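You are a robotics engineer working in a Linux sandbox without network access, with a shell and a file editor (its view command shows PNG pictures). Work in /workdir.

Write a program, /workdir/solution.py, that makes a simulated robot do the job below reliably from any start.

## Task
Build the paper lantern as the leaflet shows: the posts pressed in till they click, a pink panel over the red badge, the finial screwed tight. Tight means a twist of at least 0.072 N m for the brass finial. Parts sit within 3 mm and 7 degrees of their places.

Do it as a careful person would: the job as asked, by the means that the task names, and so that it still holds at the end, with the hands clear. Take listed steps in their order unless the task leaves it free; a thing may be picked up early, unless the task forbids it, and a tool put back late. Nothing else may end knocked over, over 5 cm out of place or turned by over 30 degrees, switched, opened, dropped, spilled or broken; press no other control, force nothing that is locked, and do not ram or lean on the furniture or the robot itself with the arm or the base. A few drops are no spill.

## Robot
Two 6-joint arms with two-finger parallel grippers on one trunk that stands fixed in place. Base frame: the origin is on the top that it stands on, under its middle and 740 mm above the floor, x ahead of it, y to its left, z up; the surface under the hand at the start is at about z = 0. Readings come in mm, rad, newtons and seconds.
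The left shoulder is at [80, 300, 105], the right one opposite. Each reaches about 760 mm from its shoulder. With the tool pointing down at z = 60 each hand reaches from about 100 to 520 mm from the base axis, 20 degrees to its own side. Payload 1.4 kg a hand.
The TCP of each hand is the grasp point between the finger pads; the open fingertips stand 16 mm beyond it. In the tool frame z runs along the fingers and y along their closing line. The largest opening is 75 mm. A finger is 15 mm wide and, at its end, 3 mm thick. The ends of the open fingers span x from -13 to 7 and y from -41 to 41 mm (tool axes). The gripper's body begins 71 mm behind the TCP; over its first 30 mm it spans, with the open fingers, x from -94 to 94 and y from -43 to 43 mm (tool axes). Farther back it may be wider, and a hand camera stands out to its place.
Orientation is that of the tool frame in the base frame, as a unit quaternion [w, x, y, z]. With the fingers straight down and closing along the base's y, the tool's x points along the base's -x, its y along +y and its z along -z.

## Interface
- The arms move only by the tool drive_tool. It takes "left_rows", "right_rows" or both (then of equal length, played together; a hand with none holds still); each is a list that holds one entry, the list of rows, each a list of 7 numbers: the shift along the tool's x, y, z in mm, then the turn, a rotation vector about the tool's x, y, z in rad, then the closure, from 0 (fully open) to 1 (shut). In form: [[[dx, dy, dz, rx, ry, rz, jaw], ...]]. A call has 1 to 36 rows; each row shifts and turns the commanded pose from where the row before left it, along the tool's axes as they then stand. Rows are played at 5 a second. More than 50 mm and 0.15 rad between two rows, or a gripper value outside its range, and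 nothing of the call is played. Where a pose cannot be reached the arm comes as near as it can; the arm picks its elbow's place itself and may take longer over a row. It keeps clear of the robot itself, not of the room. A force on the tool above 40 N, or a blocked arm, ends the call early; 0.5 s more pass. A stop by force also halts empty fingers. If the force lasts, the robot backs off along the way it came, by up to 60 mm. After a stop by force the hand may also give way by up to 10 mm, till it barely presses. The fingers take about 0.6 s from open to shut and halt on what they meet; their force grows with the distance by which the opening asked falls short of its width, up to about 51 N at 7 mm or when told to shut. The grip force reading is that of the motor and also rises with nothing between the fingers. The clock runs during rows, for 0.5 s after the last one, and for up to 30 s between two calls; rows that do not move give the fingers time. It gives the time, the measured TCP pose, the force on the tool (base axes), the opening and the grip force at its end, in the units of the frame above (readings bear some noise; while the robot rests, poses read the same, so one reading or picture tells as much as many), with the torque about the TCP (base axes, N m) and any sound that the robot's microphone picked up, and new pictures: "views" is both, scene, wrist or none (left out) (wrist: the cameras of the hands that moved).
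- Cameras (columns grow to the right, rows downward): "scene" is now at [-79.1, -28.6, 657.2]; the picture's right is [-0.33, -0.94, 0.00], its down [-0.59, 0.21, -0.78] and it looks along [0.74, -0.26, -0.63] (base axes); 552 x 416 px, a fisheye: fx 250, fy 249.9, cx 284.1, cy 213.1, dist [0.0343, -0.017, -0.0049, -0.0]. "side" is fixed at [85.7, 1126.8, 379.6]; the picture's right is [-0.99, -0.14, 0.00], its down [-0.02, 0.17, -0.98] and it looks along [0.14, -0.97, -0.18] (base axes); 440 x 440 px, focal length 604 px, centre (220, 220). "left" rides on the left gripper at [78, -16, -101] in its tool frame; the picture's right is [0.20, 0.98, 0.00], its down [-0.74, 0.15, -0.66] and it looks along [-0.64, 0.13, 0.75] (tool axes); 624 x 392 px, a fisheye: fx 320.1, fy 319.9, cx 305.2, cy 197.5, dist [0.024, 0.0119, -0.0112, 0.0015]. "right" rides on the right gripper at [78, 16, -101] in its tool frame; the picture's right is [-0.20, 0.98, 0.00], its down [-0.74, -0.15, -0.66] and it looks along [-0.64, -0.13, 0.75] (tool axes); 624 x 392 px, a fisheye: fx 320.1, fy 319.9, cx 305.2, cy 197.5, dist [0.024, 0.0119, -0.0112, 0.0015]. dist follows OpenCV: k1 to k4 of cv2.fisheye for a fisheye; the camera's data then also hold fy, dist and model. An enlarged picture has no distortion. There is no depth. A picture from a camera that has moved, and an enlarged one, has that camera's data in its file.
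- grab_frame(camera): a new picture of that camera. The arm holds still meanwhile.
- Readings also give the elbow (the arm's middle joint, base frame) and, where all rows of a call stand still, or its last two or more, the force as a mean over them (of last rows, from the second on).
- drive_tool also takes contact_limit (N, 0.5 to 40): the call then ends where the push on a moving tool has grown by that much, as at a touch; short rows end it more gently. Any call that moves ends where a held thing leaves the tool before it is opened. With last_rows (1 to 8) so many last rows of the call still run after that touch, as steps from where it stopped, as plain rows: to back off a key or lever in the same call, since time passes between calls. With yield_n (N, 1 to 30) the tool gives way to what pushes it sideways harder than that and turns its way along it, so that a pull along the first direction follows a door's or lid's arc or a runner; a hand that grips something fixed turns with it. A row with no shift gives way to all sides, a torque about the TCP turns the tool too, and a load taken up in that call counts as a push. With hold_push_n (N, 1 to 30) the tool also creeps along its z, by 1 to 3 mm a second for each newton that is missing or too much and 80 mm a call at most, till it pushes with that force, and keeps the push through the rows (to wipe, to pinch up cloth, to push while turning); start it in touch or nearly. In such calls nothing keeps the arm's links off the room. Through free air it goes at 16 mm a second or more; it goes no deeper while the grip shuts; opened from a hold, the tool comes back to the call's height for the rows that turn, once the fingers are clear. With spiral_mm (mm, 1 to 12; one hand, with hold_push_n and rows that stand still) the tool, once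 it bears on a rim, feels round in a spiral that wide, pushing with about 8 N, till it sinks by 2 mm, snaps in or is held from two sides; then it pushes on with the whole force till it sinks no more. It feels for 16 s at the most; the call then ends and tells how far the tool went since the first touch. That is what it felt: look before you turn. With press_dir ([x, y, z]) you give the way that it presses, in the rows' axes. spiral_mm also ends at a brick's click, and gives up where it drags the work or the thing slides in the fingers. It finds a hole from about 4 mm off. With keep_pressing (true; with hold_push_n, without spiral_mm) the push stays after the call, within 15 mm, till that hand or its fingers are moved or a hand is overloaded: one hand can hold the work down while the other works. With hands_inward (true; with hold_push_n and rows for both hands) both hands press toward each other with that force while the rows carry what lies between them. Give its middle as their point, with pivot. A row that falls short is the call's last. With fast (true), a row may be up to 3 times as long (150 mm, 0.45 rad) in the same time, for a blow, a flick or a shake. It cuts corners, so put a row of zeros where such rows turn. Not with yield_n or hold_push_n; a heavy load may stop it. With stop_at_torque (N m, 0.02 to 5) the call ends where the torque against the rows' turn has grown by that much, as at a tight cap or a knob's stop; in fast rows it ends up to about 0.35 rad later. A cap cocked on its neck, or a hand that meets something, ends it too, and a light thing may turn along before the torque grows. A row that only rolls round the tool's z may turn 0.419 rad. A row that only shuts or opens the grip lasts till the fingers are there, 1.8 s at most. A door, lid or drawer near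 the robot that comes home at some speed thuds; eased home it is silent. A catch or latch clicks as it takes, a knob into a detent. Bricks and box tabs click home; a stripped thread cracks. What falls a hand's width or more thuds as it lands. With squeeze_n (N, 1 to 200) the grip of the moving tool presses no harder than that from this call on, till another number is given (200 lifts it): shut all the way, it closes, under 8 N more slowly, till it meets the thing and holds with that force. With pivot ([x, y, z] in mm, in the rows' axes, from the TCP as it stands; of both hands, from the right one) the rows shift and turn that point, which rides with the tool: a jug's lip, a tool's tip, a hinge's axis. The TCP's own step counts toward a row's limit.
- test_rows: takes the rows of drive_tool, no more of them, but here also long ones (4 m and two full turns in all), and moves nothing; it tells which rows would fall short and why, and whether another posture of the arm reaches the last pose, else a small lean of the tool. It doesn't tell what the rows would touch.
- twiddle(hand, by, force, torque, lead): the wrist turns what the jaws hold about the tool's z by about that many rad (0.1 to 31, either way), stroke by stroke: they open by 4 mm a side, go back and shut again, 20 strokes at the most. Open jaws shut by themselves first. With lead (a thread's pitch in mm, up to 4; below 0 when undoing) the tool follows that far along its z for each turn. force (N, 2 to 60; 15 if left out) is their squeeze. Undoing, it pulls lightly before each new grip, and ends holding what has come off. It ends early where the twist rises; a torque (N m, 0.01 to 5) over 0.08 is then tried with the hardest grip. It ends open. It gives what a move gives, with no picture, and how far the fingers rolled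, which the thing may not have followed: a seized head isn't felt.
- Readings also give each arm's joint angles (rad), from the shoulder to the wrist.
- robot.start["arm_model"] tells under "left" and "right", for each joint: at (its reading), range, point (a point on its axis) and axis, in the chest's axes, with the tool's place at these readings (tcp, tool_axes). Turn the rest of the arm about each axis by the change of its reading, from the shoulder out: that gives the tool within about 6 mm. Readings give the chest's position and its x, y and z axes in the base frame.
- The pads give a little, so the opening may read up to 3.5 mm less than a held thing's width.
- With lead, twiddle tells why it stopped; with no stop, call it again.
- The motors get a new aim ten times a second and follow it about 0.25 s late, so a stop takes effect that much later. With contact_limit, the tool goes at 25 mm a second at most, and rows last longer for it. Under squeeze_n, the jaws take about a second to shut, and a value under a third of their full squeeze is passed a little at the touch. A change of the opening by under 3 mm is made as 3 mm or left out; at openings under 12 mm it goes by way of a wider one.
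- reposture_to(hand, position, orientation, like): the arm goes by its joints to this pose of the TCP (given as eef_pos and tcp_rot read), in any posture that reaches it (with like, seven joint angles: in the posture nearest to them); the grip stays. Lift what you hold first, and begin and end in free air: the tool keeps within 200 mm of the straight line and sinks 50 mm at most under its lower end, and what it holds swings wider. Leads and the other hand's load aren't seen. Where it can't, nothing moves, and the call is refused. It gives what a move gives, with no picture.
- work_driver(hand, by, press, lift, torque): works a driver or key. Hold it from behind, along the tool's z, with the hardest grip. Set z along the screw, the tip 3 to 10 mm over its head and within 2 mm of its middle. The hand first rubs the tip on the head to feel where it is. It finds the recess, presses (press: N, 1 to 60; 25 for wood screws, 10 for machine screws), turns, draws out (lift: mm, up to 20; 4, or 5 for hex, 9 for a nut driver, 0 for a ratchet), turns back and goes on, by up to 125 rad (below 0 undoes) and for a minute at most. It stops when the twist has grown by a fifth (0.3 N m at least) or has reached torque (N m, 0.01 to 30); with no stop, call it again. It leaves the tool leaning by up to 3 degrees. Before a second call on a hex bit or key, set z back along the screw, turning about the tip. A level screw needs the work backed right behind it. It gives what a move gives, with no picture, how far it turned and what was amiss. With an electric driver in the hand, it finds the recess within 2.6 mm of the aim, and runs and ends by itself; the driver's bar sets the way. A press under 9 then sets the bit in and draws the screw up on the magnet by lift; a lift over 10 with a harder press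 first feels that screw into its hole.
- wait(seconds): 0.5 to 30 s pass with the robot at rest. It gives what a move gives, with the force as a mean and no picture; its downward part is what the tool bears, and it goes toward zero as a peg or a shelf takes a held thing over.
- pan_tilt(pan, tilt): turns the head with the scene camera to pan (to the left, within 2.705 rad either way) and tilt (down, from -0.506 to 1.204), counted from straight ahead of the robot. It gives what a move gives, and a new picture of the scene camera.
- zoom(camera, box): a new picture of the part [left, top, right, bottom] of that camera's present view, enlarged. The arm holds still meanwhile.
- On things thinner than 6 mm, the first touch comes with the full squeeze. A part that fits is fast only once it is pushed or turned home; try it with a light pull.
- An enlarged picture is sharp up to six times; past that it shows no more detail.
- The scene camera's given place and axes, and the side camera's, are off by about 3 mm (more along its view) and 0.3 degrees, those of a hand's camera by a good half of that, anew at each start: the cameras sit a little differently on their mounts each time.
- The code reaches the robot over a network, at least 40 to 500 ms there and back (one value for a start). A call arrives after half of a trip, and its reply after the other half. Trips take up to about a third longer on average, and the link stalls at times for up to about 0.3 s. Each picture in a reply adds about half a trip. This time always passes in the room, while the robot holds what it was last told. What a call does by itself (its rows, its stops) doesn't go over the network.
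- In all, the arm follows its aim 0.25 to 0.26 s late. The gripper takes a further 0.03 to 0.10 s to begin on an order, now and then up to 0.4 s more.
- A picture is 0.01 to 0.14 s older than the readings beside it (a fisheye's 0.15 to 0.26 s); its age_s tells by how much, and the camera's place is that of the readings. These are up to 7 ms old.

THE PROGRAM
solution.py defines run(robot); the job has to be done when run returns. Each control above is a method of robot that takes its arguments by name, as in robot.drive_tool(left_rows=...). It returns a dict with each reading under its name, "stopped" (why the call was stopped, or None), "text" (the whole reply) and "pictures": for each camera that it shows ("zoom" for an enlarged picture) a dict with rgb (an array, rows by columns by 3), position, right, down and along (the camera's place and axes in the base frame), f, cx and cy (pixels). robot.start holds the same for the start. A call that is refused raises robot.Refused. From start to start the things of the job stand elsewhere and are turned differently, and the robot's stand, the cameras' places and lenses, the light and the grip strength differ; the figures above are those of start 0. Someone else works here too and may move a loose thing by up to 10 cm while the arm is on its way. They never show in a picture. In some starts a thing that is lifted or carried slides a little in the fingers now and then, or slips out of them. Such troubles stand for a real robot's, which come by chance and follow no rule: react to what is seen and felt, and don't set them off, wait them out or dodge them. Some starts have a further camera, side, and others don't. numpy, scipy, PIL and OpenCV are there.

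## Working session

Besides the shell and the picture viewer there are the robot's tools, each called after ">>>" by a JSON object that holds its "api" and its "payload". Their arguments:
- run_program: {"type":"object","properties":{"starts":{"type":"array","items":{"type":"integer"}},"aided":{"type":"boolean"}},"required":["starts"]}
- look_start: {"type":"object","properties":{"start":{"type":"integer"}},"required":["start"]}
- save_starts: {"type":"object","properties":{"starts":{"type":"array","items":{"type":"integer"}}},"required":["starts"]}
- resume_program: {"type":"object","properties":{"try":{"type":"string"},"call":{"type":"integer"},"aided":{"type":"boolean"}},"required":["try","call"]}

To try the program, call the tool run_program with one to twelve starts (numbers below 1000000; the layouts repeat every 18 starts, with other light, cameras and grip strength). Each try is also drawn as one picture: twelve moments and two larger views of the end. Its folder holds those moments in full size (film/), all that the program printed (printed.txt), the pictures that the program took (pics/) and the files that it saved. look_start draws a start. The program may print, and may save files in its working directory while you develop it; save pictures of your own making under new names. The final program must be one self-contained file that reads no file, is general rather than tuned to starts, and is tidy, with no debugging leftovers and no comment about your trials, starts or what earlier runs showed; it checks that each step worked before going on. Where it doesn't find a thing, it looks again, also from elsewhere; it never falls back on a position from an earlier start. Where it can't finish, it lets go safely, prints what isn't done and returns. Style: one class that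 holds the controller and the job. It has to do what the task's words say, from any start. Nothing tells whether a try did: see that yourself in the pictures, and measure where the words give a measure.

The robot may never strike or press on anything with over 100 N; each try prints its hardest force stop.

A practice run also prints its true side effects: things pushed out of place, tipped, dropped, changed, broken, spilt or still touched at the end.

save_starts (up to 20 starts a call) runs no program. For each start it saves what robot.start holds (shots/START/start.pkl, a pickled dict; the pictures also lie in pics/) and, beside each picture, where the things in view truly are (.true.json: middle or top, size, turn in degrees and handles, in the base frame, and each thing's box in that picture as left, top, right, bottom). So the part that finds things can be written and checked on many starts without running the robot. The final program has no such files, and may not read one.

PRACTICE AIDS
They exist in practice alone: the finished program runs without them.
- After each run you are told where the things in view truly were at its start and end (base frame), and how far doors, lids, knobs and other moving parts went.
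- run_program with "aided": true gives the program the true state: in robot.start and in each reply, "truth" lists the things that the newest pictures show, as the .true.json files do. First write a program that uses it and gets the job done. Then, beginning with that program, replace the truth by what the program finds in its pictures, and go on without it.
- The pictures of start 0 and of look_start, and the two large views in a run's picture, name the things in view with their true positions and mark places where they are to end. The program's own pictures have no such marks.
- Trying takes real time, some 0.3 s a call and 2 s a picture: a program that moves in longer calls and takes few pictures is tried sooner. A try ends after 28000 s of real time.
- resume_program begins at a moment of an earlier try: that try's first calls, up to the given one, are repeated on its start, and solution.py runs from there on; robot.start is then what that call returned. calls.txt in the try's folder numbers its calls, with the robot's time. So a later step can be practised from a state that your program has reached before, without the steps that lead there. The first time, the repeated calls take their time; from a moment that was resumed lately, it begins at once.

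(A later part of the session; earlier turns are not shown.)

```bash
cd /workdir && grep -n "checkpoint" runs/037_start1025/log.txt | tail -5; awk '/placed roof/{f=1} f' runs/037_start1025/log.txt | cut -c1-190 | head -70
```

```text
493:#251 t463 checkpoint greenpanel3 call 251
561:#278 t510 checkpoint greenpanel4 call 278
614:#303 t547 checkpoint frame call 303
656:#324 t582 checkpoint roof call 324
855:#431 t714 checkpoint end call 431
#324 t582 placed roof 0.4 -0.1 0.3 | 0.0 -0.0 -0.1
   truth roof [271.0, -60.0, 167.0] -128.0 0 est 272.9 -59.7 166.8 51.7 0.0
#324 t582 checkpoint roof call 324
#324 t582 === pick finial right tilt 56 z 13
   #325 t588 r move 5 at 280.3 -144.5 217.0 qerr -1.2 12.5 -11.4 2.9 2.3 -7.3 way [-1 -1  1  1 -1 -1] trim -0.1 -0.6 0.2 -0.3 -0.0 0.1 off 2.7 0.5 -0.0 F 2.7 2.0 2.4 w 36.0
   #326 t592 r move 15 at 222.0 -422.9 61.0 qerr 7.0 3.7 -11.9 10.4 -5.4 6.2 way [-1  1  1  1  1 -1] trim -0.0 -0.4 0.1 -0.2 -0.0 0.1 off 2.4 1.6 1.7 F -1.3 1.1 0.9 w 36.0
#327 t592    loose finial right camera f320 204.8 -422.8 0.0 merit 0.84 score 0.60 share 1.00 at 189.6 -424.3 16.1 lean 88
   #327 t592 see right camera finial True sc 0.68 sh 253 su 1 d 2.0 -2.1 0.3 | 0.1 -0.0 0.2 cpu 0.23
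   #327 t592 see right camera finial True sc 0.70 sh 253 su 0 d 1.6 -3.2 0.3 | -2.4 0.1 0.4 cpu 0.39
#327 t592 === MOVED finial 2.1 -1.8 0.5 | 0.1 -0.0 0.2
   #328 t595 r move 1 at 221.2 -425.5 57.6 qerr 6.0 6.9 -6.6 7.1 -0.8 2.9 way [-1  1  1 -1  1 -1] trim -3.5 -2.2 6.1 -5.4 2.7 -3.0 off 1.0 1.0 0.4 F 0.9 1.1 2.6 w 36.0
   #329 t597 r move 6 at 205.2 -424.6 26.7 qerr 4.0 -1.9 -21.3 25.9 -1.6 0.3 way [-1  1  1 -1  1 -1] trim -3.5 -2.2 6.1 -5.4 2.7 -3.0 off 2.4 -0.2 5.4 F 4.1 -0.3 6.0 w 36.1
   #330 t597 see right camera finial True sc 0.65 sh 307 su 0 d -0.1 -0.2 0.1 | 0.1 0.1 0.1 cpu 0.14
   #331 t598 r move 1 at 204.8 -424.5 26.4 qerr 4.6 -2.3 -18.9 24.4 -1.0 -0.1 way [-1  1  1 -1  1 -1] trim -5.5 -1.3 16.7 -18.3 3.5 -3.2 off 2.0 -0.0 5.1 F 5.2 -0.4 8.5 w 36.0
   #332 t599 r move 1 at 201.0 -423.5 23.0 qerr 1.3 -4.1 2.4 9.0 0.2 -4.7 way [-1  1  1 -1  1 -1] trim -7.9 -0.2 26.2 -30.5 4.0 -3.1 off -1.8 1.0 1.7 F 4.1 1.4 7.5 w 36.1
   #333 t600 r move 1 at 201.1 -423.3 23.1 qerr 0.8 -3.7 1.4 9.5 0.2 2.6 way [-1  1 -1 -1  1  1] trim -8.5 1.9 25.0 -35.0 3.9 -0.8 off -1.7 1.1 1.8 F -0.3 2.3 5.5 w 36.1
   #334 t601 r move 1 at 201.1 -423.4 23.0 qerr 0.6 -3.6 1.6 8.8 0.2 2.6 way [-1  1 -1 -1  1 -1] trim -8.9 3.7 24.3 -39.7 3.8 -2.1 off -1.7 1.1 1.7 F 0.7 2.4 6.7 w 36.2
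   #335 t602 r move 1 at 201.1 -423.4 23.0 qerr 0.6 -3.6 1.6 8.8 0.2 2.6 way [-1  1 -1 -1  1 -1] trim -9.2 5.6 23.5 -40.0 3.7 -3.3 off -1.7 1.1 1.7 F 0.4 2.2 5.9 w 36.2
   #337 t606 r move 6 at 202.4 -425.7 37.8 qerr -5.7 20.1 13.5 -40.4 0.1 -2.0 way [-1 -1 -1  1  1 -1] trim -9.2 5.6 23.5 -40.0 3.7 -3.3 off 1.5 -2.0 -9.8 F 0.9 1.6 -3.2 w 22.9
   #338 t608 r move 9 at 304.4 -482.1 83.3 qerr -5.7 21.8 9.0 -14.9 3.3 1.1 way [-1 -1 -1 -1  1  1] trim -5.5 3.3 14.1 -24.0 2.2 -2.0 off -0.6 -2.1 -8.1 F -2.1 1.3 -3.6 w 22.9
   #339 t611 r move 9 at 411.7 -370.7 44.5 qerr -5.9 12.0 0.4 5.1 -0.7 -1.5 way [ 1 -1  1 -1 -1  1] trim -3.3 2.0 8.5 -14.4 1.3 -1.2 off -2.2 -1.7 -4.8 F 4.0 -2.2 0.5 w 22.9
   #340 t613 r move 5 at 411.6 -369.0 25.2 qerr -2.1 5.0 1.2 7.0 -1.9 2.8 way [ 1  1  1 -1 -1  1] trim -3.3 2.0 8.5 -14.4 1.3 -1.2 off -2.2 0.1 -3.1 F 0.4 -1.2 1.4 w 22.9
   #341 t614 r move 1 at 413.4 -370.7 27.3 qerr -1.3 5.7 -5.1 6.8 6.5 -3.6 way [ 1 -1 -1 -1  1 -1] trim -2.3 -0.5 7.9 -17.9 2.3 -2.6 off -0.4 -1.7 -1.0 F -2.7 0.0 -2.8 w 22.9
   #342 t615 r move 3 at 415.3 -370.2 24.6 qerr -1.3 -0.7 -8.4 6.4 1.6 -2.7 way [ 1  1  1 -1 -1  1] trim -2.3 -0.5 7.9 -17.9 2.3 -2.6 off 1.5 -1.1 2.2 F 2.3 -0.5 3.5 w 22.9
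   #343 t617 r move 3 at 417.8 -369.8 24.4 qerr 1.0 -0.7 -9.8 -3.0 1.6 -2.7 way [ 1  1  1 -1 -1  1] trim -2.3 -0.5 7.9 -17.9 2.3 -2.6 off 4.0 -0.7 4.1 F 0.0 -0.5 4.6 w 22.9
   #344 t618 r move 4 at 419.3 -369.8 24.3 qerr 1.0 -5.3 -5.8 -15.4 1.6 0.6 way [ 1  1  1 -1 -1  1] trim -2.3 -0.5 7.9 -17.9 2.3 -2.6 off 5.4 -0.8 6.0 F -0.9 0.7 4.3 w 22.9
#344 t618 === LOSE finial
   truth finial [427.0, -373.0, 26.0] -172.0 6 est 427.9 -372.2 26.2 -14.3 8.5
   #346 t622 r move 7 at 394.1 -363.8 51.4 qerr -0.0 10.2 -0.1 -19.3 7.0 -2.6 way [ 1 -1  1  1  1  1] trim -2.3 -0.5 7.9 -17.9 2.3 -2.6 off 3.0 -1.7 -0.2 F 3.4 -0.6 0.0 w 45.9
#347 t622    loose finial right camera f320 419.8 -370.7 0.0 merit 0.97 score 0.73 share 1.00 at 436.8 -377.4 4.2 lean 0
   #347 t622 see right camera finial True sc 0.79 sh 248 su 0 d -2.8 1.1 0.9 | 0.1 0.0 -0.1 cpu 0.29
#347 t622    rests finial (np.float64(8.009072180901812),) -7.2 2.8 2.9 | 0.0 -0.1 -0.0
#347 t622 === pick finial right tilt 24 z 19
   #348 t626 r move 7 at 407.0 -368.7 63.2 qerr -1.1 2.4 -0.9 -6.0 2.7 1.9 way [-1  1 -1  1 -1  1] trim -1.4 -0.3 4.7 -10.7 1.4 -1.6 off 1.5 -1.0 -0.1 F -4.4 1.2 -0.5 w 34.9
#349 t626    loose finial right camera f320 426.9 -373.5 0.0 merit 1.10 score 0.86 share 1.00 at 431.2 -375.2 4.3 lean 0
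   #349 t626 see right camera finial True sc 0.87 sh 241 su 0 d 0.3 -0.1 -0.1 | -0.0 0.0 -0.0 cpu 0.06
   #350 t629 r move 5 at 423.7 -372.8 27.4 qerr 1.1 5.0 -8.1 0.0 4.0 -1.6 way [-1  1  1 -1 -1 -1] trim -1.4 -0.3 4.7 -10.7 1.4 -1.6 off 2.2 -0.7 0.7 F -0.2 0.6 1.7 w 34.9
   #351 t629 see right camera finial True sc 0.72 sh 309 su 0 d 0.0 -0.2 -0.1 | 0.0 -0.0 0.1 cpu 0.12
   #352 t630 r move 1 at 422.4 -372.4 26.9 qerr 0.5 2.4 -3.5 0.6 0.9 -1.7 way [-1 -1  1  1 -1 -1] trim -1.9 -2.8 8.8 -10.8 -0.6 -0.8 off 0.8 -0.2 0.2 F 2.7 0.7 0.5 w 34.9
   #354 t634 r move 6 at 420.6 -373.1 46.8 qerr -0.6 12.6 2.0 1.6 0.0 -6.8 way [-1 -1 -1  1 -1 -1] trim -1.9 -2.8 8.8 -10.8 -0.6 -0.8 off -1.8 -0.2 -5.0 F 0.6 0.1 -3.6 w 22.6
   #355 t638 r move 14 at 399.2 -131.2 269.6 qerr -7.5 20.1 -8.7 2.5 -1.7 -2.5 way [ 1 -1 -1  1 -1 -1] trim -1.2 -1.7 5.3 -6.5 -0.4 -0.5 off 4.6 -0.7 -4.4 F 1.7 0.2 -1.0 w 22.6
   #356 t641 r move 11 at 270.8 -67.9 228.3 qerr -11.8 10.5 -5.7 8.9 -2.0 -7.1 way [ 1  1  1  1 -1 -1] trim -0.7 -1.0 3.2 -3.9 -0.2 -0.3 off 2.8 -2.2 -1.8 F -0.3 -0.8 -2.1 w 22.6
   #357 t641 see scene roof True sc 0.89 sh 1851 su 0 d 0.1 -0.0 0.0 | -0.0 -0.0 0.0 cpu 0.04
   #357 t641 see scene base True sc 0.76 sh 3891 su 0 d 0.1 0.0 0.0 | 0.0 -0.0 -0.0 cpu 0.16
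   #359 t641 see close-up finial True sc 0.48 sh 519 su 6 d 1.3 -0.6 3.4 | -0.0 0.1 -0.0 cpu 0.24
   #359 t641 see close-up roof True sc 0.79 sh 1079 su 4 d -0.3 0.9 0.2 | 0.0 -0.1 0.0 cpu 0.22
#359 t641    sighted True rel -1.4 3.7 20.1 | 0.6 0.4 -0.3
   truth finial [268.0, -65.0, 217.0] -53.0 1 est 269.7 -62.6 227.3 114.7 0.8
   #360 t644 r move 5 at 271.1 -67.9 226.0 qerr -7.9 2.3 -27.1 11.2 1.3 -3.7 way [ 1 -1  1 -1 -1  1] trim -0.7 -1.0 3.2 -3.9 -0.2 -0.3 off 3.2 -0.7 6.2 F 2.3 1.4 6.8 w 22.6
   #361 t645 r move 5 at 270.6 -67.9 226.0 qerr -6.8 -5.6 -17.5 3.0 0.9 -3.7 way [ 1 -1  1 -1 -1  1] trim 4.0 -2.4 19.4 -10.6 -1.0 1.9 off 2.7 -0.6 6.2 F 3.0 1.0 8.7 w 22.6
   #362 t647 r move 5 at 270.3 -67.7 225.8 qerr -6.0 -10.5 -10.5 -3.6 0.9 -2.9 way [ 1 -1  1 -1 -1  1] trim 8.1 1.0 29.9 -12.4 -1.6 4.1 off 2.4 -0.5 6.0 F 2.9 0.3 8.3 w 22.6
   #363 t649 r move 5 at 270.1 -67.4 225.5 qerr -6.0 -12.5 -6.8 -7.0 -1.4 -2.9 way [ 1 -1  1 -1 -1  1] trim 11.7 7.3 36.2 -10.2 -2.1 5.9 off 2.2 -0.2 5.8 F 2.4 0.0 11.3 w 22.6
   #364 t651 r move 5 at 269.5 -66.7 225.2 qerr 0.1 -3.7 -16.9 2.7 4.7 -2.9 way [ 1 -1  1 -1  1  1] trim 15.3 14.8 40.0 -6.0 -1.3 7.6 off 1.6 0.5 5.4 F 2.5 -0.5 11.7 w 22.6
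#364 t651    lined [1.42 5.31] rel 1.2 3.4 17.5 | -1.1 -0.1 0.1
   #365 t653 r move 6 at 267.7 -67.9 221.2 qerr 1.2 -26.4 -18.1 1.6 4.6 0.3 way [ 1 -1  1 -1 -1  1] trim 15.3 17.0 40.0 -7.7 -4.1 9.4 off -0.2 -0.6 12.5 F 1.6 -2.3 15.2 w 22.6
#365 t653    lower (1,) rel 1.1 5.1 13.6 | -2.4 -0.6 0.0
   #366 t653 see right camera roof True sc 0.70 sh 847 su 6 d -0.3 1.2 -0.3 | 0.1 0.1 0.1 cpu 0.19
   #366 t653 see right camera finial False sc 0.12 sh 189 su 0 d 0.0 0.0 0.0 | 0.0 -0.0 0.0 cpu 0.11
#366 t653    rests finial (62, 'frame') 5.5 -2.2 -5.0 | 0.5 1.4 -0.0
   #367 t654 r move 2 at 269.8 -68.3 221.2 qerr 4.2 13.5 4.2 -14.9 -8.5 -0.8 way [-1  1 -1  1 -1 -1] trim 15.3 17.0 40.0 -7.7 -4.1 9.4 off 1.4 5.0 -4.2 F -3.2 -1.6 1.4 w 22.6
#367 t654    lower (14,) rel 5.5 2.1 9.8 | 0.3 -0.4 0.4
   #368 t654 see scene roof True sc 0.90 sh 1777 su 0 d 0.2 0.2 0.0 | -0.0 0.0 0.0 cpu 0.03
   #368 t654 see scene base True sc 0.81 sh 3730 su 0 d 0.1 -0.0 0.0 | -0.0 -0.0 -0.0 cpu 0.13
   #370 t654 see close-up finial False sc 0.12 sh 532 su 1 d -0.0 0.0 0.0 | -0.0 0.0 -0.0 cpu 0.14
   #370 t654 see close-up roof True sc 0.84 sh 943 su 2 d -0.2 0.2 -0.2 | 0.0 0.0 0.0 cpu 0.14
#370 t654    sighted False rel 5.3 2.7 9.7 | 0.2 -0.4 0.4
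   truth finial [266.0, -68.0, 213.0] -56.0 19 est 267.8 -56.5 216.9 115.3 0.4
=== PRINT the finial has moved in the fingers
   #371 t657 r move 3 at 267.9 -73.1 220.5 qerr -2.8 27.9 9.7 8.7 -7.1 0.1 way [-1  1 -1  1  1  1] trim 9.2 10.2 24.0 -4.6 -2.5 5.6 off -0.2 0.2 -10.6 F -1.2 0.5 -1.9 w 22.6
   #372 t657 see scene roof True sc 0.89 sh 1791 su 0 d 0.0 0.0 0.0 | -0.0 0.0 0.0 cpu 0.04
```

```bash
cd /workdir && ls runs/037_start1025/ | grep -E "fit_3(5|6|7)" ; ls runs/037_start1025/pics | tail -50 | tr '\n' ' '; cat src/j_place.py src/i_hand.py
```

```text
fit_351r.jpg
fit_357s.jpg
fit_359c.jpg
fit_366r.jpg
fit_368s.jpg
fit_370c.jpg
fit_372s.jpg
fit_374c.jpg
fit_376s.jpg
fit_378c.jpg
424_zoom.json 424_zoom.png 426_zoom.json 426_zoom.png 427_right.json 427_right.png 428_zoom.json 428_zoom.png 430_zoom.json 430_zoom.png 431_right.json 431_right.png 432_zoom.json 432_zoom.png 436_right.json 436_right.png 438_zoom.json 438_zoom.png 439_right.json 439_right.png 440_zoom.json 440_zoom.png 442_zoom.json 442_zoom.png 443_right.json 443_right.png 444_zoom.json 444_zoom.png 448_right.json 448_right.png 450_zoom.json 450_zoom.png 451_right.json 451_right.png 452_zoom.json 452_zoom.png 454_zoom.json 454_zoom.png 455_right.json 455_right.png 457_zoom.json 457_zoom.png 461_right.json 461_right.png 463_zoom.json 463_zoom.png 464_right.json 464_right.png 465_zoom.json 465_zoom.png     # ------------------------------------------------------------ picking and placing

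    def sight_loose(self, arm, part):
        """Measures a part before it is taken; if it is not there, it counts as lost."""
        picture, before = self.snap(arm.side), self.where(part.name)
        if part.parent == 'base':
            return self.sight_lantern([picture])
        place, axes = self.middle(part.name) * [1, 1, 0], pose(part.local[:3, 3])
        fit = part.kind == 'finial' and self.fit_loose(picture, part.kind, place)
        turned_round = fit and fit.merit > .85 and fit.T[:3, 2] @ before[:3, 2] < .8
        self.doubt(part, [1, 1, .3, .005, .005, .01], axes)
        stray = [5, 5, 2, .02, .02, .15]
        if not turned_round and any(self.measure_movable([picture], part, stray, axes)):
            moved = gap(before, self.where(part.name))
            if length(moved[:3]) < 12 and length(moved[3:]) < .2:
                return
        elif not (part.kind in LOOKS and self.confirm(picture, part.kind, place)):
            if self.look('scene', [part.name], 110)[0]:
                return
            self.lose(part)
        raise Setback(f'the {part.name} is not where it was', weight=1 if self.lost else .5)

    def close_on(self, arm, part, grip, hold):
        """Shuts the hand round a part. Returns how far it is off the grip, or None if it missed."""
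        back = raised(-hold.back)
        arm.jaw = 1 - hold.opening / 75
        self.travel(arm, self.reach(arm, self.where(part.name) @ grip @ back))
        self.sight_loose(arm, part)
        self.settle(arm, self.reach(arm, self.where(part.name) @ grip @ back), 4)
        arm.hold = hold
        self.glide(arm, self.where(part.name) @ grip)
        self.look(arm.side, [part.name])
        self.settle(arm, self.reach(arm, self.where(part.name) @ grip), 1.3)
        off = gap(grip, inv(self.where(part.name)) @ self.where(arm.side))
        self.set_jaws(arm, 0, squeeze_n=hold.squeeze)
        return off if abs(arm.width - hold.width) < min(4, hold.width / 2) else None

    def pick(self, part, arm, grip):
        hold = HOLDS[part.kind]
        off = self.close_on(arm, part, grip, hold)
        if off is None:
            self.lose(part)
            raise Setback(f'the {part.name} is not in the fingers')
        arm.load, part.buried, part.origin, self.heard = part, -20, self.where(arm.side), ''
        self.attach(part, arm.side, inv(grip @ nudge(off * [1, 0, 1, 0, 1, 0])),
                    [1.2, .3, 1.2, .008, .04, .008], np.eye(4))
        self.glide(arm, raised(hold.lift) @ self.where(arm.side), step=5)

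    def seat_of(self, part):
        return self.where('base') @ part.seat

    def off_seat(self, part):
        return gap(self.seat_of(part), self.where(part.name))

    def near_seat(self, part, within):
        return part.seat is not None and length(self.off_seat(part)[:2]) < within

    def height(self, part):
        return self.off_seat(part)[2]

    def over_seat(self, arm, height, cant=0, shift=0):
        """The true posture that has the held part at this height over its seat.

        With a cant, that is the height of its lower corner, which is shifted outward.
        """
        part, side = arm.load, np.sign(cant)
        corner = pose((side * self.kinds[part.kind].shape.half[0], 0, 0))
        lead = self.seat_of(part) @ pose((*arm.aside + (side * shift, 0), height)) @ corner
        T = lead @ spin(1, cant) @ inv(part.local @ corner)
        q = self.eased(arm, T, lead[:3, 3], 16 * DEG)[0]
        if self.room(arm, q) < -.01:
            raise Setback(f'the {arm.side} arm cannot reach')
        return q

    def lower(self, arm, height, step=3):
        """Moves the held part up or down over its seat."""
        here = self.height(arm.load)
        heights = np.linspace(here, height, 2 + int(abs(height - here) / step))[1:]
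        self.follow(arm, [self.over_seat(arm, h) for h in heights])

    def sight_lantern(self, pictures):
        """Measures the lantern, which any touch may have shifted, and the frame on it."""
        base = self.parts['base']
        self.doubt(base, [.3, .3, 0, 0, 0, .004], base.local)
        seen = self.measure_movable(pictures, base, [5, 5, 0, 0, 0, .06], base.local)
        if False in seen and not any(seen):
            self.lose(base)
            raise Setback('the base is not where it was')
        for frame in self.seated('frame'):
            for picture in pictures:
                self.measure(picture, frame.name, tries=2)

    def sight_load(self, arm):
        """Measures the lantern and the held part with two cameras."""
        part = arm.load
        point = (self.middle(part.name) + self.seat_of(part)[:3, 3]) / 2
        pictures = self.snap('scene', point, 125), self.snap(arm.side)
        self.sight_lantern(pictures)
        return self.sight_held(pictures, arm)

    def sight_held(self, pictures, arm):
        """Measures the held part, which may have slid in the fingers."""
        self.doubt(arm.load, [.7, .05, .7, .001, .015, .001])
        slide = [6, .3, 8, .005, .08, .08 if arm.hold.sides > 4 else .005]
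        return any(self.measure_movable(pictures, arm.load, slide, np.eye(4)))

    def show_face(self, arm, q):
        """Measures the held panel near this posture, but turned so that the head sees its face."""
        Q = q + self.random.normal(size=(400, 6)) * [.1, .12, .12, .15, .35, .5]
        Q = Q[self.room(arm, Q) > .03]
        free = self.clearance(arm, Q, self.hand_with_load(arm), self.obstacles([arm.load.name]))
        Q = np.r_[[q], Q[free > 12]]
        middles, radii = body_balls(arm.foot.local, Q, hand_balls(arm.side, arm.width))
        eye, P = self.head[:3, 3], tool_at(arm.foot.local, Q) @ arm.load.local
        faces = apply(P, [(x, 0, z) for x in (-36, 0, 36) for z in (0, 20, 40, 60)]) - eye
        shown = [(~behind_balls(face, balls - eye, radii + 4)).mean()
                 for face, balls in zip(faces, middles)]
        facing = abs((unit(faces.mean(1)) * P[:, :3, 1]).sum(1))
        merit = np.minimum(shown * facing, .45) - .1 * length(Q - q)
        if merit[0] < min(.35, merit.max()):
            self.travel(arm, Q[merit.argmax()])
            self.sight_load(arm)

    def bear_down(self, arm, force, rest=2):
        """Bears down on the held part where it belongs."""
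        q = self.over_seat(arm, 0)
        twists = joint_twists(arm.foot.local, q)
        foot = self.seat_of(arm.load)[:3, 3]
        torques = -force * 1e-3 * (twists[:3] + np.cross(twists[3:].T, foot).T)[2]
        self.follow(arm, [q], rest, push=torques / JOINT_STIFFNESS)

    def line_up(self, arm, height, within, *canted):
        """Comes down to this height over the seat till the part is in line.

        So the joints already run the way they will when it enters.
        """
        Q = [self.over_seat(arm, height + h, *canted) for h in (7, 7, 4.5, 2, 0)]
        goal = (tool_at(arm.foot.local, Q[-1]) @ arm.load.local)[:3, 3]
        for _ in range(5):
            self.follow(arm, Q)
            if length((self.where(arm.load.name)[:3, 3] - goal) * [1, 1, .3]) < within:
                return
            arm.trim = np.clip(arm.trim + .6 * arm.missed, -.04, .04)

    def drop_in(self, arm, aside):
        """Lowers the held part straight into its opening. Tells if it went in."""
        hold = arm.hold
        self.travel(arm, self.over_seat(arm, hold.entry + HOVER + 3))
        self.sight_load(arm)
        arm.aside = aside
        self.line_up(arm, hold.entry + 4, hold.within * .8)
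        for deeper in (0, 7):
            self.lower(arm, max(hold.entry - 11, 0) - deeper)
            if 'snap' in self.heard or self.height(arm.load) < hold.entry - 3:
                return True
        return False

    def slot_in(self, arm, aside):
        """Puts one corner of the held panel into its groove, bears it against the groove's floor
        and rights the panel as it sinks. Tells if it went in.
        """
        part, top = arm.load, arm.hold.entry
        canted = self.seat_of(part) @ raised(top + HOVER) @ spin(1, np.array([-CANT, CANT]))
        room = self.room(arm, joints_for(arm.foot.local, canted @ inv(part.local)))
        cant = (-CANT, CANT)[room.argmax()]
        self.show_face(arm, self.over_seat(arm, top + HOVER + 5, cant))
        self.travel(arm, self.over_seat(arm, top + HOVER + 5, cant))
        self.sight_load(arm)
        arm.aside = aside
        self.line_up(arm, top + 4, arm.hold.within, cant, -2)
        way = [(-1, 1, -2), (2, 1, -2), (4.5, 1, -2), (5, 1, -2), (5.5, 1, 1), (6, 1, 3.5),
               (6, 1, 3.5), (8, .7, 3.5), (11, .45, 3), (14, .25, 2)]
        self.follow(arm, [self.over_seat(arm, top - depth, cant * share, shift)
                          for depth, share, shift in way])
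        return self.height(part) + 37 * abs(self.off_seat(part)[4]) < top - 3.5

    def enter(self, arm):
        """Brings the held part into its opening, feeling a little to the sides if it is stopped."""
        part, hold = arm.load, arm.hold
        if not self.near_seat(part, 30) and hold.entry < 20:
            self.travel(arm, self.over_seat(arm, hold.entry + 35))
            self.sight_held([self.snap(arm.side)], arm)
        for aside in hold.within * np.array(FEELING):
            arm.aside = np.zeros(2)
            if self.near_seat(part, 30) and self.height(part) < hold.entry + HOVER:
                self.lower(arm, hold.entry + HOVER + 4, step=5)
            if (self.slot_in if part.kind == 'panel' else self.drop_in)(arm, aside):
                return
        raise Setback(f'the {part.name} does not go in', weight=3)

    def sink(self, arm, height):
        """Lowers the held part in its opening. Where it catches, it is eased and moved aside."""
        part, hold = arm.load, arm.hold
        for aside in hold.within * np.array(FEELING[1:]):
            self.lower(arm, height, step=4)
            caught = self.height(part)
            if caught < height + 7.5 or 'snap' in self.heard:
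                return
            arm.aside = np.zeros(2)
            self.lower(arm, caught + 12)
            self.sight_load(arm)
            arm.aside = aside
            self.line_up(arm, caught + 3, hold.within)
        raise Setback(f'the {part.name} sticks', weight=3)

    def press_in(self, arm):
        """Bears down on the held post, harder and harder, till it clicks."""
        for force in (8, 13, 18, 24, 30, 36, 42):
            if 'snap' not in self.heard:
                self.bear_down(arm, force)
        self.bear_down(arm, 0)
        if 'snap' not in self.heard:
            raise Setback(f'the {arm.load.name} does not click')

    def sits_well(self, part, pictures, expected=True):
        """Whether a part sits well in its place, or None if it is not there.

        An expected part counts as there unless a picture speaks against it.
        """
        self.sight_lantern(pictures)
        seen = self.measure_movable(pictures, part, [2, 2, 6, .05, .05, .05], part.seat)
        if not any(seen) and (False in seen or not expected):
            return None
        off = gap(part.seat, part.local)
        return length([*off[:2], max(off[2], 0)]) < 2.8 and length(off[3:]) < 6 * DEG

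    def unseat(self, part):
        self.attach(part, None, self.where(part.name), [1, 1, 1, .01, .01, .02])

    def check_seat(self, arm, part):
        """Looks at a part that has been let go; in doubt, again with the arm out of the way."""
        place = self.middle(part.name)
        if self.sits_well(part, (self.snap('scene', place, 125), self.snap(arm.side))):
            return
        self.attach(part, 'base', part.seat, SEATED)
        self.make_way(self.other(arm), 'base')
        well = self.sits_well(part, [self.snap('scene', place, 125)])
        if well is None:
            self.lose(part)
            raise Setback(f'the {part.name} is not in its place')
        if not well:
            self.unseat(part)
            raise Setback(f'the {part.name} sits badly')

    def place(self, arm):
        """Puts the held part on its seat, lets go and checks how it sits."""
        part, hold = arm.load, arm.hold
        if 'snap' not in self.heard:
            self.enter(arm)
        stages = [height for height in (82, 52, 26) if part.let_go + 9 < height < self.height(part)]
        for height in stages + [part.let_go]:
            self.sink(arm, height)
        if part.kind == 'post':
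            self.press_in(arm)
        elif hold.press:
            self.bear_down(arm, hold.press)
            self.bear_down(arm, 0)
        arm.load = None
        self.attach(part, 'base', part.seat, SEATED)
        self.draw_back(arm)
        if part.kind != 'post':
            self.check_seat(arm, part)

    def put_back(self, arm):
        """Sets the held part down where it was taken."""
        part, hold = arm.load, arm.hold
        arm.aside = np.zeros(2)
        if self.near_seat(part, 30):
            self.lower(arm, hold.entry + HOVER + 4, step=5)
        over = self.reach(arm, raised(hold.lift) @ part.origin)
        self.travel(arm, over)
        self.settle(arm, over, 1)
        self.glide(arm, part.origin, step=4)
        self.lose(part)
        self.draw_back(arm)
    # ------------------------------------------------------------ places for the arms

    def viewpoints(self, arm, point, near, far, margin):
        """Free postures from which the hand's camera sees the point over its fingers."""
        low, high = [-.7, -.6, .8, .5, -.7, -1.6], [.7, 1.1, 2.4, 1.45, .7, 1.6]
        Q = self.random.uniform(low, high, (15000, 6))
        Q[:, 0] += np.arctan2(*(point - arm.foot.local[:3, 3])[1::-1])
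        C = tool_at(arm.foot.local, Q) @ arm.mount
        seen = np.einsum('nij,ni->nj', C[:, :3, :3], point - C[:, :3, 3])
        ahead = unit(seen) @ unit(np.array([0, -.25, 1])) > .97
        above = C[:, 2, 3] - point[2] > .65 * length(seen)
        in_range = (length(seen) > near) & (length(seen) < far)
        Q = Q[ahead & above & in_range & (self.room(arm, Q) > .05)]
        if len(Q):
            Q = Q[self.clearance(arm, Q, self.hand_with_load(arm), self.obstacles()) > margin]
        return Q

    def park(self, arm, points, worth=1., berth=0):
        """Puts an arm where it hides the least of these points from the head, a berth off them."""
        outward = 1 if arm.side == 'left' else -1
        Q = np.array([self.posture(arm)] + [
            (outward * swing, *rest, 0, 0) for swing in np.arange(-1.35, 2.1, .15)
            for rest in ((-.6, 1.9, 1.2), (-.2, 1.6, 1.3), (.15, 1.2, 1.3), (.55, .8, 1.2))])
        free = self.clearance(arm, Q, self.hand_with_load(arm), self.obstacles())
        middles, radii = body_balls(arm.foot.local, Q, HAND_BULK)
        eye, worth = self.head[:3, 3], worth * np.ones(len(points))
        cost = np.array([behind_balls(points - eye, balls - eye, radii + 15) @ worth
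                         for balls in middles]) / worth.sum() * 100
        cost += 1e3 * (free < min(free[0], 12)) + 5 * np.maximum(25 - free, 0)
        cost[1:] += 3 + 1.5 * length(Q[1:] - Q[0])
        if berth:
            near = berth - (length(middles[:, 2:, None] - points) - radii[2:, None]).min(2)
            cost += .3 * np.maximum(near.max(1), 0) + .6 * np.maximum(near, 0).mean(1)
        if cost.argmin():
            self.travel(arm, Q[cost.argmin()])

    def make_way(self, arm, *names):
        """Parks the other arm clear of this one's work between the named parts."""
        places = np.array([self.middle(name) for name in names])
        path = np.linspace(places[0], places[-1], 5)
        self.park(self.other(arm), np.concatenate([path + (60 * a, 60 * b, z) for a, b in CORNERS
                                                   for z in (0, 150)]), berth=200)

    def look(self, camera, names, radius=0):
        """Takes a picture and measures the named parts in it; tells for each if it is there."""
        picture = self.snap(camera, self.middle(names[0]), radius)
        return [self.measure(picture, name) for name in names]

    def calibrate(self, arm, views=4):
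        """Learns an arm's errors by looking at the base from several postures."""
        seen = []
        arm.jaw = 0
        for _ in range(2 * views):
            Q = self.viewpoints(arm, self.middle('base'), 190, 330, 25 if seen else 45)
            if not len(Q):
                continue
            merit = -length(Q - self.posture(arm))
            if seen:
                novelty = length((Q[:, None] - seen) * [2, 1.5, 1.5, 1.5, 1.5, .8]).min(1)
                merit = .3 * merit + novelty
            self.travel(arm, Q[merit.argmax()])
            picture = self.snap(arm.side)
            if self.measure(picture, 'base', least=.62, tries=12):
                seen.append(self.posture(arm))
                self.read_badge(picture)
                for part in self.parts.values():
                    if part.kind in ('post', 'frame', 'roof', 'light') and part.parent != 'base':
                        self.measure(picture, part.name, least=.7, tries=1)
            else:
                self.sight_lantern([self.snap('scene', self.middle('base'), 140)])
            if len(seen) == views:
                arm.calibrated = True
                return
        self.lose(self.parts['base'])
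        raise Setback(f'the {arm.side} camera does not find the base')
```

```bash
cd /workdir && cat src/f_see.py src/c_parts.py
```

```text
    # ------------------------------------------------------------ looking

    def turn_head(self, point):
        ahead = point - self.head[:3, 3]
        reply = self.robot.pan_tilt(pan=float(np.arctan2(ahead[1], ahead[0])),
                                    tilt=float(min(np.arctan2(-ahead[2], length(ahead[:2])), 1.2)))
        self.wide_view = self.take(reply)['pictures']['scene']

    def enlarge(self, camera, view, point, radius):
        seen = apply(inv(camera_pose(view)), point)
        size = np.array(view['rgb'].shape[1::-1])
        half = np.clip(view['f'] * radius / length(seen), size[0] / 14, size[1] / 2 - 1)
        middle = np.clip(project(view, seen), half, size - half)
        corners = [int(v) for v in (*(middle - half), *(middle + half))]
        return self.robot.zoom(camera=camera, box=corners)['pictures']['zoom']

    def snap(self, camera, point=None, radius=0):
        """A picture from the head or a hand; with a radius it is enlarged round the point."""
        if camera == 'scene':
            if unit(apply(inv(camera_pose(self.wide_view)), point))[2] < np.cos(.5):
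                self.turn_head(point)
            picture = self.enlarge(camera, self.wide_view, point, radius)
            return self.recall({**picture, 'node': 'scene'})
        arm, node = self.arms[camera], camera + ' camera'
        view = {**self.take(self.robot.grab_frame(camera=camera))['pictures'][camera], 'node': node}
        self.take_posture(arm, camera_pose(view) @ inv(arm.mount))
        if not radius:
            return view
        C = camera_pose(view)
        picture = self.enlarge(camera, view, apply(C @ inv(self.where(node)), point), radius)
        self.attach(self.nodes['close-up'], node, inv(C) @ camera_pose(picture), np.zeros(6))
        return {**picture, 'node': 'close-up'}

    def recall(self, picture):
        """Takes the head to be turned as it was for this picture."""
        if picture['node'] == 'scene':
            self.head = camera_pose(picture)
        return picture

    def shape_of(self, name):
        """The shape of a part or a kind of part; the base's includes all that sits on it."""
        shape = self.kinds[self.parts[name].kind if name in self.parts else name].shape
        seated = [(self.kinds[part.kind].plain, part.local)
                  for part in self.parts.values() if part.parent == name == 'base']
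        return joined([(shape, np.eye(4))] + seated) if seated else shape

    def hider(self, camera, name):
        """A test for which points of the camera's frame are hidden by all but the named shape."""
        C = self.where(camera)
        balls = []
        for side, arm in self.arms.items():
            hand = hand_balls(side, arm.width)
            middles, radii = body_balls(arm.foot.local, self.posture(arm), hand)
            middles = apply(inv(C), middles[0])
            outside = length(middles) > radii + 12
            balls.append((middles[outside], radii[outside] + (2.5 if arm.calibrated else 8)))
        middles, radii = (np.concatenate(v) for v in zip(*balls))
        others = [(self.kinds[part.kind].plain, inv(C) @ self.where(part.name))
                  for part in self.parts.values()
                  if part.name != name and not part.parent == name == 'base']
        buried = self.parts[name].buried if name in self.parts else -20

        def hides(points):
            hidden = behind_balls(points, middles, radii) | (apply(C, points)[:, 2] < buried - 1)
            for shape, T in others:
                bounds = apply(T, [shape.middle]), length(shape.half[None]) * 2
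                if behind_balls(points, *bounds).any():
                    hidden |= behind_shape(points, shape, T, 0.6)
            return hidden
        return hides

    def fit_part(self, picture, name, tries):
        """The best fit of a part within the present doubt, or None if too little of it shows."""
        kind = self.parts[name].kind
        expected, slopes = self.relation(picture['node'], name)
        spread = slopes @ self.covariance @ slopes.T + np.diag(2 * FINEST) ** 2
        fit = fit_outline(suited(picture, kind), self.shape_of(name), expected, spread,
                          self.hider(picture['node'], name), tries)
        return fit if fit and fit.shown >= 90 else None

    def measure(self, picture, name, least=0.55, tries=5):
        """Fits a part in the picture and, if it is there, corrects the whole estimate.

        Returns whether it is there, or None if the picture cannot tell.
        """
        kind, fit = self.parts[name].kind, self.fit_part(picture, name, tries)
        if not fit:
            return None
        if fit.score < least - self.kinds[kind].faint or fit.surprise > 60:
            return False
        expected, slopes = self.relation(picture['node'], name)
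        away = gap(expected, fit.T)
        floor = FINEST + .04 * np.repeat(length(away.reshape(2, 3)), 3)
        if kind == 'panel' and abs(unit(inv(fit.T)[:3, 3] - 55 * UP)[1]) < .2:
            floor += [3, 0, 3, 0, .04, 0]
        soften = inv(np.eye(6) + fit.information * floor ** 2)
        self.correct(slopes, soften @ fit.information, soften @ (fit.pull + fit.information @ away))
        return True

    def measure_movable(self, pictures, part, deviations, axes):
        """Measures a part that may have moved by so much. Returns what each measurement tells.

        It has moved if it then fits clearly better, and no worse in any of the pictures.
        """
        def attempt(first):
            order = [first] + [k for k in range(len(pictures)) if k != first]
            seen = [self.measure(pictures[k], part.name, tries=8 if k == first else 3)
                    for k in order]
            fits = [self.fit_part(picture, part.name, 1) for picture in pictures]
            return Record(seen=seen, estimate=self.snapshot(),
                          scores=np.array([max(fit.score, .45) if fit else np.nan for fit in fits]))

        before = self.snapshot()
        best = near = attempt(0)
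        margin = .13 if any(near.seen) else .05
        for first in np.flatnonzero(near.scores < .88):
            if (1 - np.nan_to_num(near.scores, nan=1)).sum() > .2:
                self.rewind(before)
                self.doubt(part, deviations, axes)
                moved = attempt(first)
                gains = np.nan_to_num(moved.scores - near.scores)
                if gains.sum() > margin and gains.min() > -.04:
                    best, margin = moved, gains.sum()
        self.rewind(best.estimate)
        return best.seen

    def middle(self, name):
        return apply(self.where(name), self.kinds[self.parts[name].kind].shape.middle)


# ---------------------------------------------------------------- the parts' shapes

def box(x0, x1, y0, y1, z0, z1):
    return [(x, y, z) for x in (x0, x1) for y in (y0, y1) for z in (z0, z1)]


def ring(radius, z, x=0, y=0, sides=24):
    return [(x + radius * np.cos(a), y + radius * np.sin(a), z)
            for a in np.arange(sides) * 2 * np.pi / sides]


def square(half, z, x=0, y=0):
    return [(x + half * a, y + half * b, z) for a, b in CORNERS]


def lathe(*profile, sides=24):
    return [p for radius, z in profile for p in ring(radius, z, sides=sides)]


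def fourfold(points):
    return [apply(spin(2, k * np.pi / 2), points) for k in range(4)]


def make_shape(solids, marks=(), step=1.5, glossy=False):
    """A union of convex solids, with points along its edges and its flat marks.

    Of a glossy one, only the silhouette and the marks show clearly.
    """
    planes, edges = [], []
    for k, corners in enumerate(solids):
        hull = ConvexHull(np.array(corners, float))
        planes.append(np.unique(hull.equations.round(5), axis=0))
        for i, triangle in enumerate(hull.simplices):
            for c, j in enumerate(hull.neighbors[i]):
                n1, n2 = hull.equations[i, :3], hull.equations[j, :3]
                if j > i and n1 @ n2 < 0.9999:
                    edges.append((*hull.points[np.delete(triangle, c)], n1, n2, k))
    for corners, normal in marks:
        corners = np.array(corners, float)
        edges += [(a, b, normal, normal, -1) for a, b in zip(corners, np.roll(corners, -1, 0))]
    rows = []
    for a, b, n1, n2, k in edges:
        n = max(1, round(length(b - a) / step))
        rows += [np.r_[a + (b - a) * (i + .5) / n, unit(b - a), n1, n2, k, length(b - a) / n]
                 for i in range(n)]
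    rows = np.array(rows)
    for k, faces in enumerate(planes):
        buried = (rows[:, :3] @ faces[:, :3].T + faces[:, 3]).max(1) < 0.03
        rows = rows[~(buried & (rows[:, 12] != k) & (rows[:, 12] >= 0))]
    corners = np.concatenate(solids)
    low, high = corners.min(0), corners.max(0)
    return Record(points=rows[:, :3], tangent=rows[:, 3:6], n1=rows[:, 6:9], n2=rows[:, 9:12],
                  mark=rows[:, 12] < 0, step=rows[:, 13], planes=planes, solids=solids,
                  glossy=glossy, middle=(low + high) / 2, half=(high - low) / 2)


def joined(pieces):
    """One shape from several, each with its pose."""
    def turned(field):
        return np.concatenate([getattr(shape, field) @ T[:3, :3].T for shape, T in pieces])

    points = np.concatenate([apply(T, shape.points) for shape, T in pieces])
    low, high = points.min(0), points.max(0)
    return Record(points=points, tangent=turned('tangent'), n1=turned('n1'), n2=turned('n2'),
                  mark=np.concatenate([shape.mark for shape, _ in pieces]),
                  step=np.concatenate([shape.step for shape, _ in pieces]),
                  planes=[faces @ inv(T) for shape, T in pieces for faces in shape.planes],
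                  glossy=False, middle=(low + high) / 2, half=(high - low) / 2)


def block(x, y, z0, z1, at=(0, 0)):
    """A box for keeping clear of: its pose and its half sizes."""
    return pose((*at, (z0 + z1) / 2)), np.array([x, y, (z1 - z0) / 2])


def ground(point):
    """What a part rests on at this point, as a box."""
    return block(250, 250, -20, point[2], point[:2])


def fill_with_balls(blocks):
    balls = []
    for T, half in blocks:
        pitch = np.clip(half.min(), 7, 12)
        spans = [np.linspace(-1, 1, int(np.ceil(h / pitch))) * max(h - pitch * .7, 0) for h in half]
        middles = apply(T, np.stack(np.meshgrid(*spans), -1).reshape(-1, 3))
        balls.append(np.c_[middles, np.full(len(middles), min(pitch, half.min() + 2))])
    return np.concatenate(balls)


SURROUNDINGS = [
    block(2000, 2000, -500, 0),                                     # the table
    block(300, 2000, 0, 145, (832, 0)),                             # its far side, with crockery
    (pose((512, 0, 0), (0, 29 * DEG, 0)) @ pose((50, 0, 155)),      # and the leaning leaflet
     np.array([50, 2000, 155])),
    block(50, 50, 0, 110),                                          # the trunk
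    (pose((0, 0, 100), (0, -12 * DEG, 0)), np.array([35, 35, 700])),
]
RACK_PLACES = (-105, -35, 35, 105)


def make_kinds():
    """Each kind of part: its shape with z up from its foot, its bulk and its symmetry."""
    def kind(shape, blocks, ways, faint=0., plain=None):
        return Record(shape=shape, plain=plain or shape, blocks=blocks,
                      balls=fill_with_balls(blocks), ways=ways, faint=faint)

    column = [(x, y, z) for z, inner in ((10, 1.8), (117, 1.8), (122, 4.2))
              for x in (inner, 9) for y in (inner, 9)]
    tenon = square(4, 0) + square(5, 1) + square(5, 10)
    pin = lathe((4, 122), (4, 126.5), (2.6, 129), sides=12)
    frame_side = [(x * a, a, z) for a in (34, 54) for x in (-1, 1) for z in (0, 8)]
    arch = [(25.7 * np.cos(a), 78 + 23.4 * np.sin(a)) for a in np.linspace(0, np.pi, 13)]
    leaf = np.array([(19.2, 34.1), (7.3, 31), (1.1, 20.8), (13.5, 23.7)])
    prints = [arch + [(-25.7, 10.6), (25.7, 10.6)]]
    prints += [leaf * [way, 1] + [0, z] for way in (-1, 1) for z in (0, 17.7)]
    kit = [box(-150, 150, -48, 192, 0, 8)]
    for x in RACK_PLACES:
        kit += [box(x - 9, x + 9, -9, 9, 22, 134), box(x + 1, x + 3, 74.5, 149.5, 26, 118)]
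    printed = [([(x, y, z) for x, z in mark], (0, y, 0)) for y in (-1, 1) for mark in prints]
    eaves = fourfold([(58.5, -58.5, 4.9), (58.5, 58.5, 4.9)])
    return {
        'kit': kind(make_shape(kit, step=3), [block(150, 120, 0, 141, (0, 72))], 1),
        'base': kind(make_shape(
            [box(-56, 56, -56, 56, 0, 26)],
            [(square(5.36, 26, 43 * a, 43 * b), UP) for a, b in CORNERS] + [(ring(20.15, 26), UP)]),
            [block(56, 56, 0, 26)], 1),
        'light': kind(make_shape(
            [lathe((18, 0), (19, 1), (19, 26), (18.6, 26.8), (17.8, 27.2), sides=32),
             lathe((2.7, 27.2), (5.1, 35.3), (.6, 47), sides=12)], step=1),
            [block(18, 18, 0, 27), block(5, 5, 27, 47)], 24),
        'post': kind(make_shape(
            fourfold(column) + [box(-4, 4, -4, 4, 10, 122), tenon, pin], step=1),
            [block(9, 9, 0, 122), block(4, 4, 122, 129)], 4,
            plain=make_shape([box(-9, 9, -9, 9, 10, 122), tenon, pin], step=2)),
        'panel': kind(make_shape(
            [box(-37.5, 37.5, -1, 1, 0, 110)], printed, step=2),
            [block(37.5, 1, 0, 110)], 2),
        'frame': kind(make_shape(
            fourfold(frame_side) + [box(-34, 34, -8, 8, 0, 19.4),
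                                    lathe((3, 19.4), (3, 60), (1.8, 62), sides=12)],
            [(ring(4.9, 8, 43 * a, 43 * b, 16), UP) for a, b in CORNERS]),
            [block(54, 10, 0, 8, (0, y)) for y in (-44, 44)]
            + [block(10, 34, 0, 8, (x, 0)) for x in (-44, 44)]
            + [block(34, 8, 0, 19.4), block(3, 3, 19.4, 62)], 2),
        'roof': kind(make_shape(
            [square(58.5, 0) + square(58.5, 7.6) + square(14, 41),
             square(13.8, 40) + square(13.8, 51)],
            [(ring(4, 51, sides=16), UP)] + [(e, unit(e.mean(0) * [1, 1, 0])) for e in eaves]),
            [block(58.5, 58.5, 0, 11), block(45, 45, 11, 21), block(30, 30, 21, 32),
             block(13.8, 13.8, 32, 51)], 4),
        'finial': kind(make_shape(
            [lathe((12, 0), (12, 12.2), (5.1, 15.2)),
             lathe((5.1, 15.2), (7, 20), (7.4, 22.6), (1.9, 30.2))],
            [(ring(3.2, 0, sides=16), -UP)], step=.8, glossy=True),
            [block(11, 11, 0, 13), block(7, 7, 13, 30)], 24, faint=.08),
    }


def looks(tints, radius, spot, stances, high, lean):
    """How a loose part is found.

    tints: the low and high ends of its colours; radius: how far these spread round a spot of
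    its frame; stances: the height of that spot, a lean and headings in degrees; high and
    lean: how far it may be off these.
    """
    poses = [raised(z) @ spin(2, angle * DEG) @ spin(1, tip * DEG) @ pose(-np.array(spot))
             for z, tip, angles in stances for angle in angles]
    return Record(tints=tints, radius=radius, height=stances[0][0], stances=np.array(poses),
                  doubt=np.array([5, 5, high, lean, lean, .08]))


GREY = [(-.3, .12, .15), (1.3, .36, .42)]
PINK = [(-1, -.6, .14), (.5, -.1, .6)]
GREEN = [(-1, .27, -.12), (.5, .58, .17)]
RED = [(-1.6, -1.4, -.2), (.6, -.2, .7)]
BROWN = [(-1.8, -.2, .1), (-.15, .16, .34)]
TEAL = [(-1.2, .58, .15), (.7, 1.2, .55)]
BRASS = [(-2.2, -.4, -1.8), (1, .3, -.24)]
LOOKS = {
    'base': looks([GREY], 50, (0, 0, 24), [(24, 0, range(-42, 46, 6))], .3, .003),
    'kit': looks([PINK, GREEN], 110, (0, 112, 80), [(80, 0, range(0, 360, 4))], .3, .003),
    'frame': looks([BROWN], 50, (0, 0, 8), [(13, 0, range(0, 180, 6))], 4, .04),
    'roof': looks([TEAL], 50, (0, 0, 20), [(25, 0, range(0, 90, 6))], 4, .03),
    'light': looks([GREY], 17, (0, 0, 20), [(24, 0, [0]), (25, 17, range(0, 360, 45))], 4, .1),
    'finial': looks([BRASS], 12, (0, 0, 11),
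                    [(16, 90, range(0, 360, 15)), (15, 114, range(0, 360, 15)), (15, 0, [0])],
                    4, .08),
}


def holding(spots, sides, tilts, opening, width, squeeze, lift, entry, within, press=0,
            leeway=((0, 0),), back=50, free=2):
    """How a kind of part is handled.

    spots: ways to grip it, best first: a height on its axis, the x and z in the tool frame
    where that point then lies, and how far over its seat it is let go; sides: from how many
    sides; tilts: the best, least and most tilt of the tool in degrees; opening: of the jaws
    round it; width: what they then read; squeeze: in N; lift: what frees it from where it
    stands; entry: how far over its seat it first meets the lantern; within: how well it is
    aimed; press: with how many N it is set down; leeway: heights over its seat and the
    degrees it may lean there; back: how far the hand stands back before and after; free: the
    least room round the fingers.
    """
    return Record(**locals())


HOLDS = {
    'light': holding([(20, 0, 9, 1.5)], 24, (8, -8, 44), 58, 37, 20, 30, 12, 1.2, free=-1),
    'post': holding([(z, 0, 0, 0) for z in (88, 98, 108)], 4, (8, -8, 56), 40, 17, 200, 28, 10, .9),
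    'panel': holding([(110, -9, -12, 3), (110, -16, -25, 5), (110, -22, -37, 10),
                      (110, -28, -48, 19)], 2, (20, -4, 64), 24, 2, 35, 32, 112, 1.3,
                     leeway=((20, 0), (60, 1.5), (80, 3), (97, 6), (118, 13))),
    'frame': holding([(38, 0, 3, 0)], 24, (12, -8, 48), 30, 5, 200, 25, 7, 1.2, press=3,
                     leeway=((3, 0), (13, 3))),
    'roof': holding([(46, 0, 11, 0)], 4, (16, 0, 56), 48, 27, 200, 25, 60, 1.2, press=3,
                    leeway=((14, 0), (66, 8)), back=35),
    'finial': holding([(10.5, -2, 10, 0)], 24, (16, 16, 48), 36, 23, 25, 25, 8, .8,
                      back=40, free=-1),
}
HANDLE = holding([(z, 0, 0, 0) for z in (45, 60, 75)], 4, (48, 20, 60), 40, 17, 200, 0, 0, 1)
HOVER = 6           # how far over its opening a part waits
SEATED = [.6, .6, .8, .008, .008, .015]     # the play of a part on its seat
CANT = 9 * DEG      # of a panel as it enters its grooves
HARD = 75           # the cost of a plan that leaves an arm too little room
FEELING = [(0, 0), (0, 0), (1, 0), (-1, 0), (0, 1), (0, -1),
           (1.5, 1), (-1.5, -1), (1.5, -1), (-1.5, 1)]

BOARD = 8           # the top of the board that the roof lies on
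ROD_TOP = 8         # over the roof
PITCH = 1           # of the rod's thread
TIGHT = .072        # N m
ENOUGH = 1.7 * TIGHT    # as read, with a margin for the joints' friction
STEPS = [
    ('light', [raised(14)]),
    ('post', [pose((43 * a, 43 * b, 16)) for a, b in CORNERS]),
    ('pink panel', [turn @ pose((0, -43, 26)) for turn in turns(4)[::2]]),
    ('green panel', [turn @ pose((0, -43, 26)) for turn in turns(4)[1::2]]),
    ('frame', [raised(138)]),
    ('roof', [raised(141)]),
]
```

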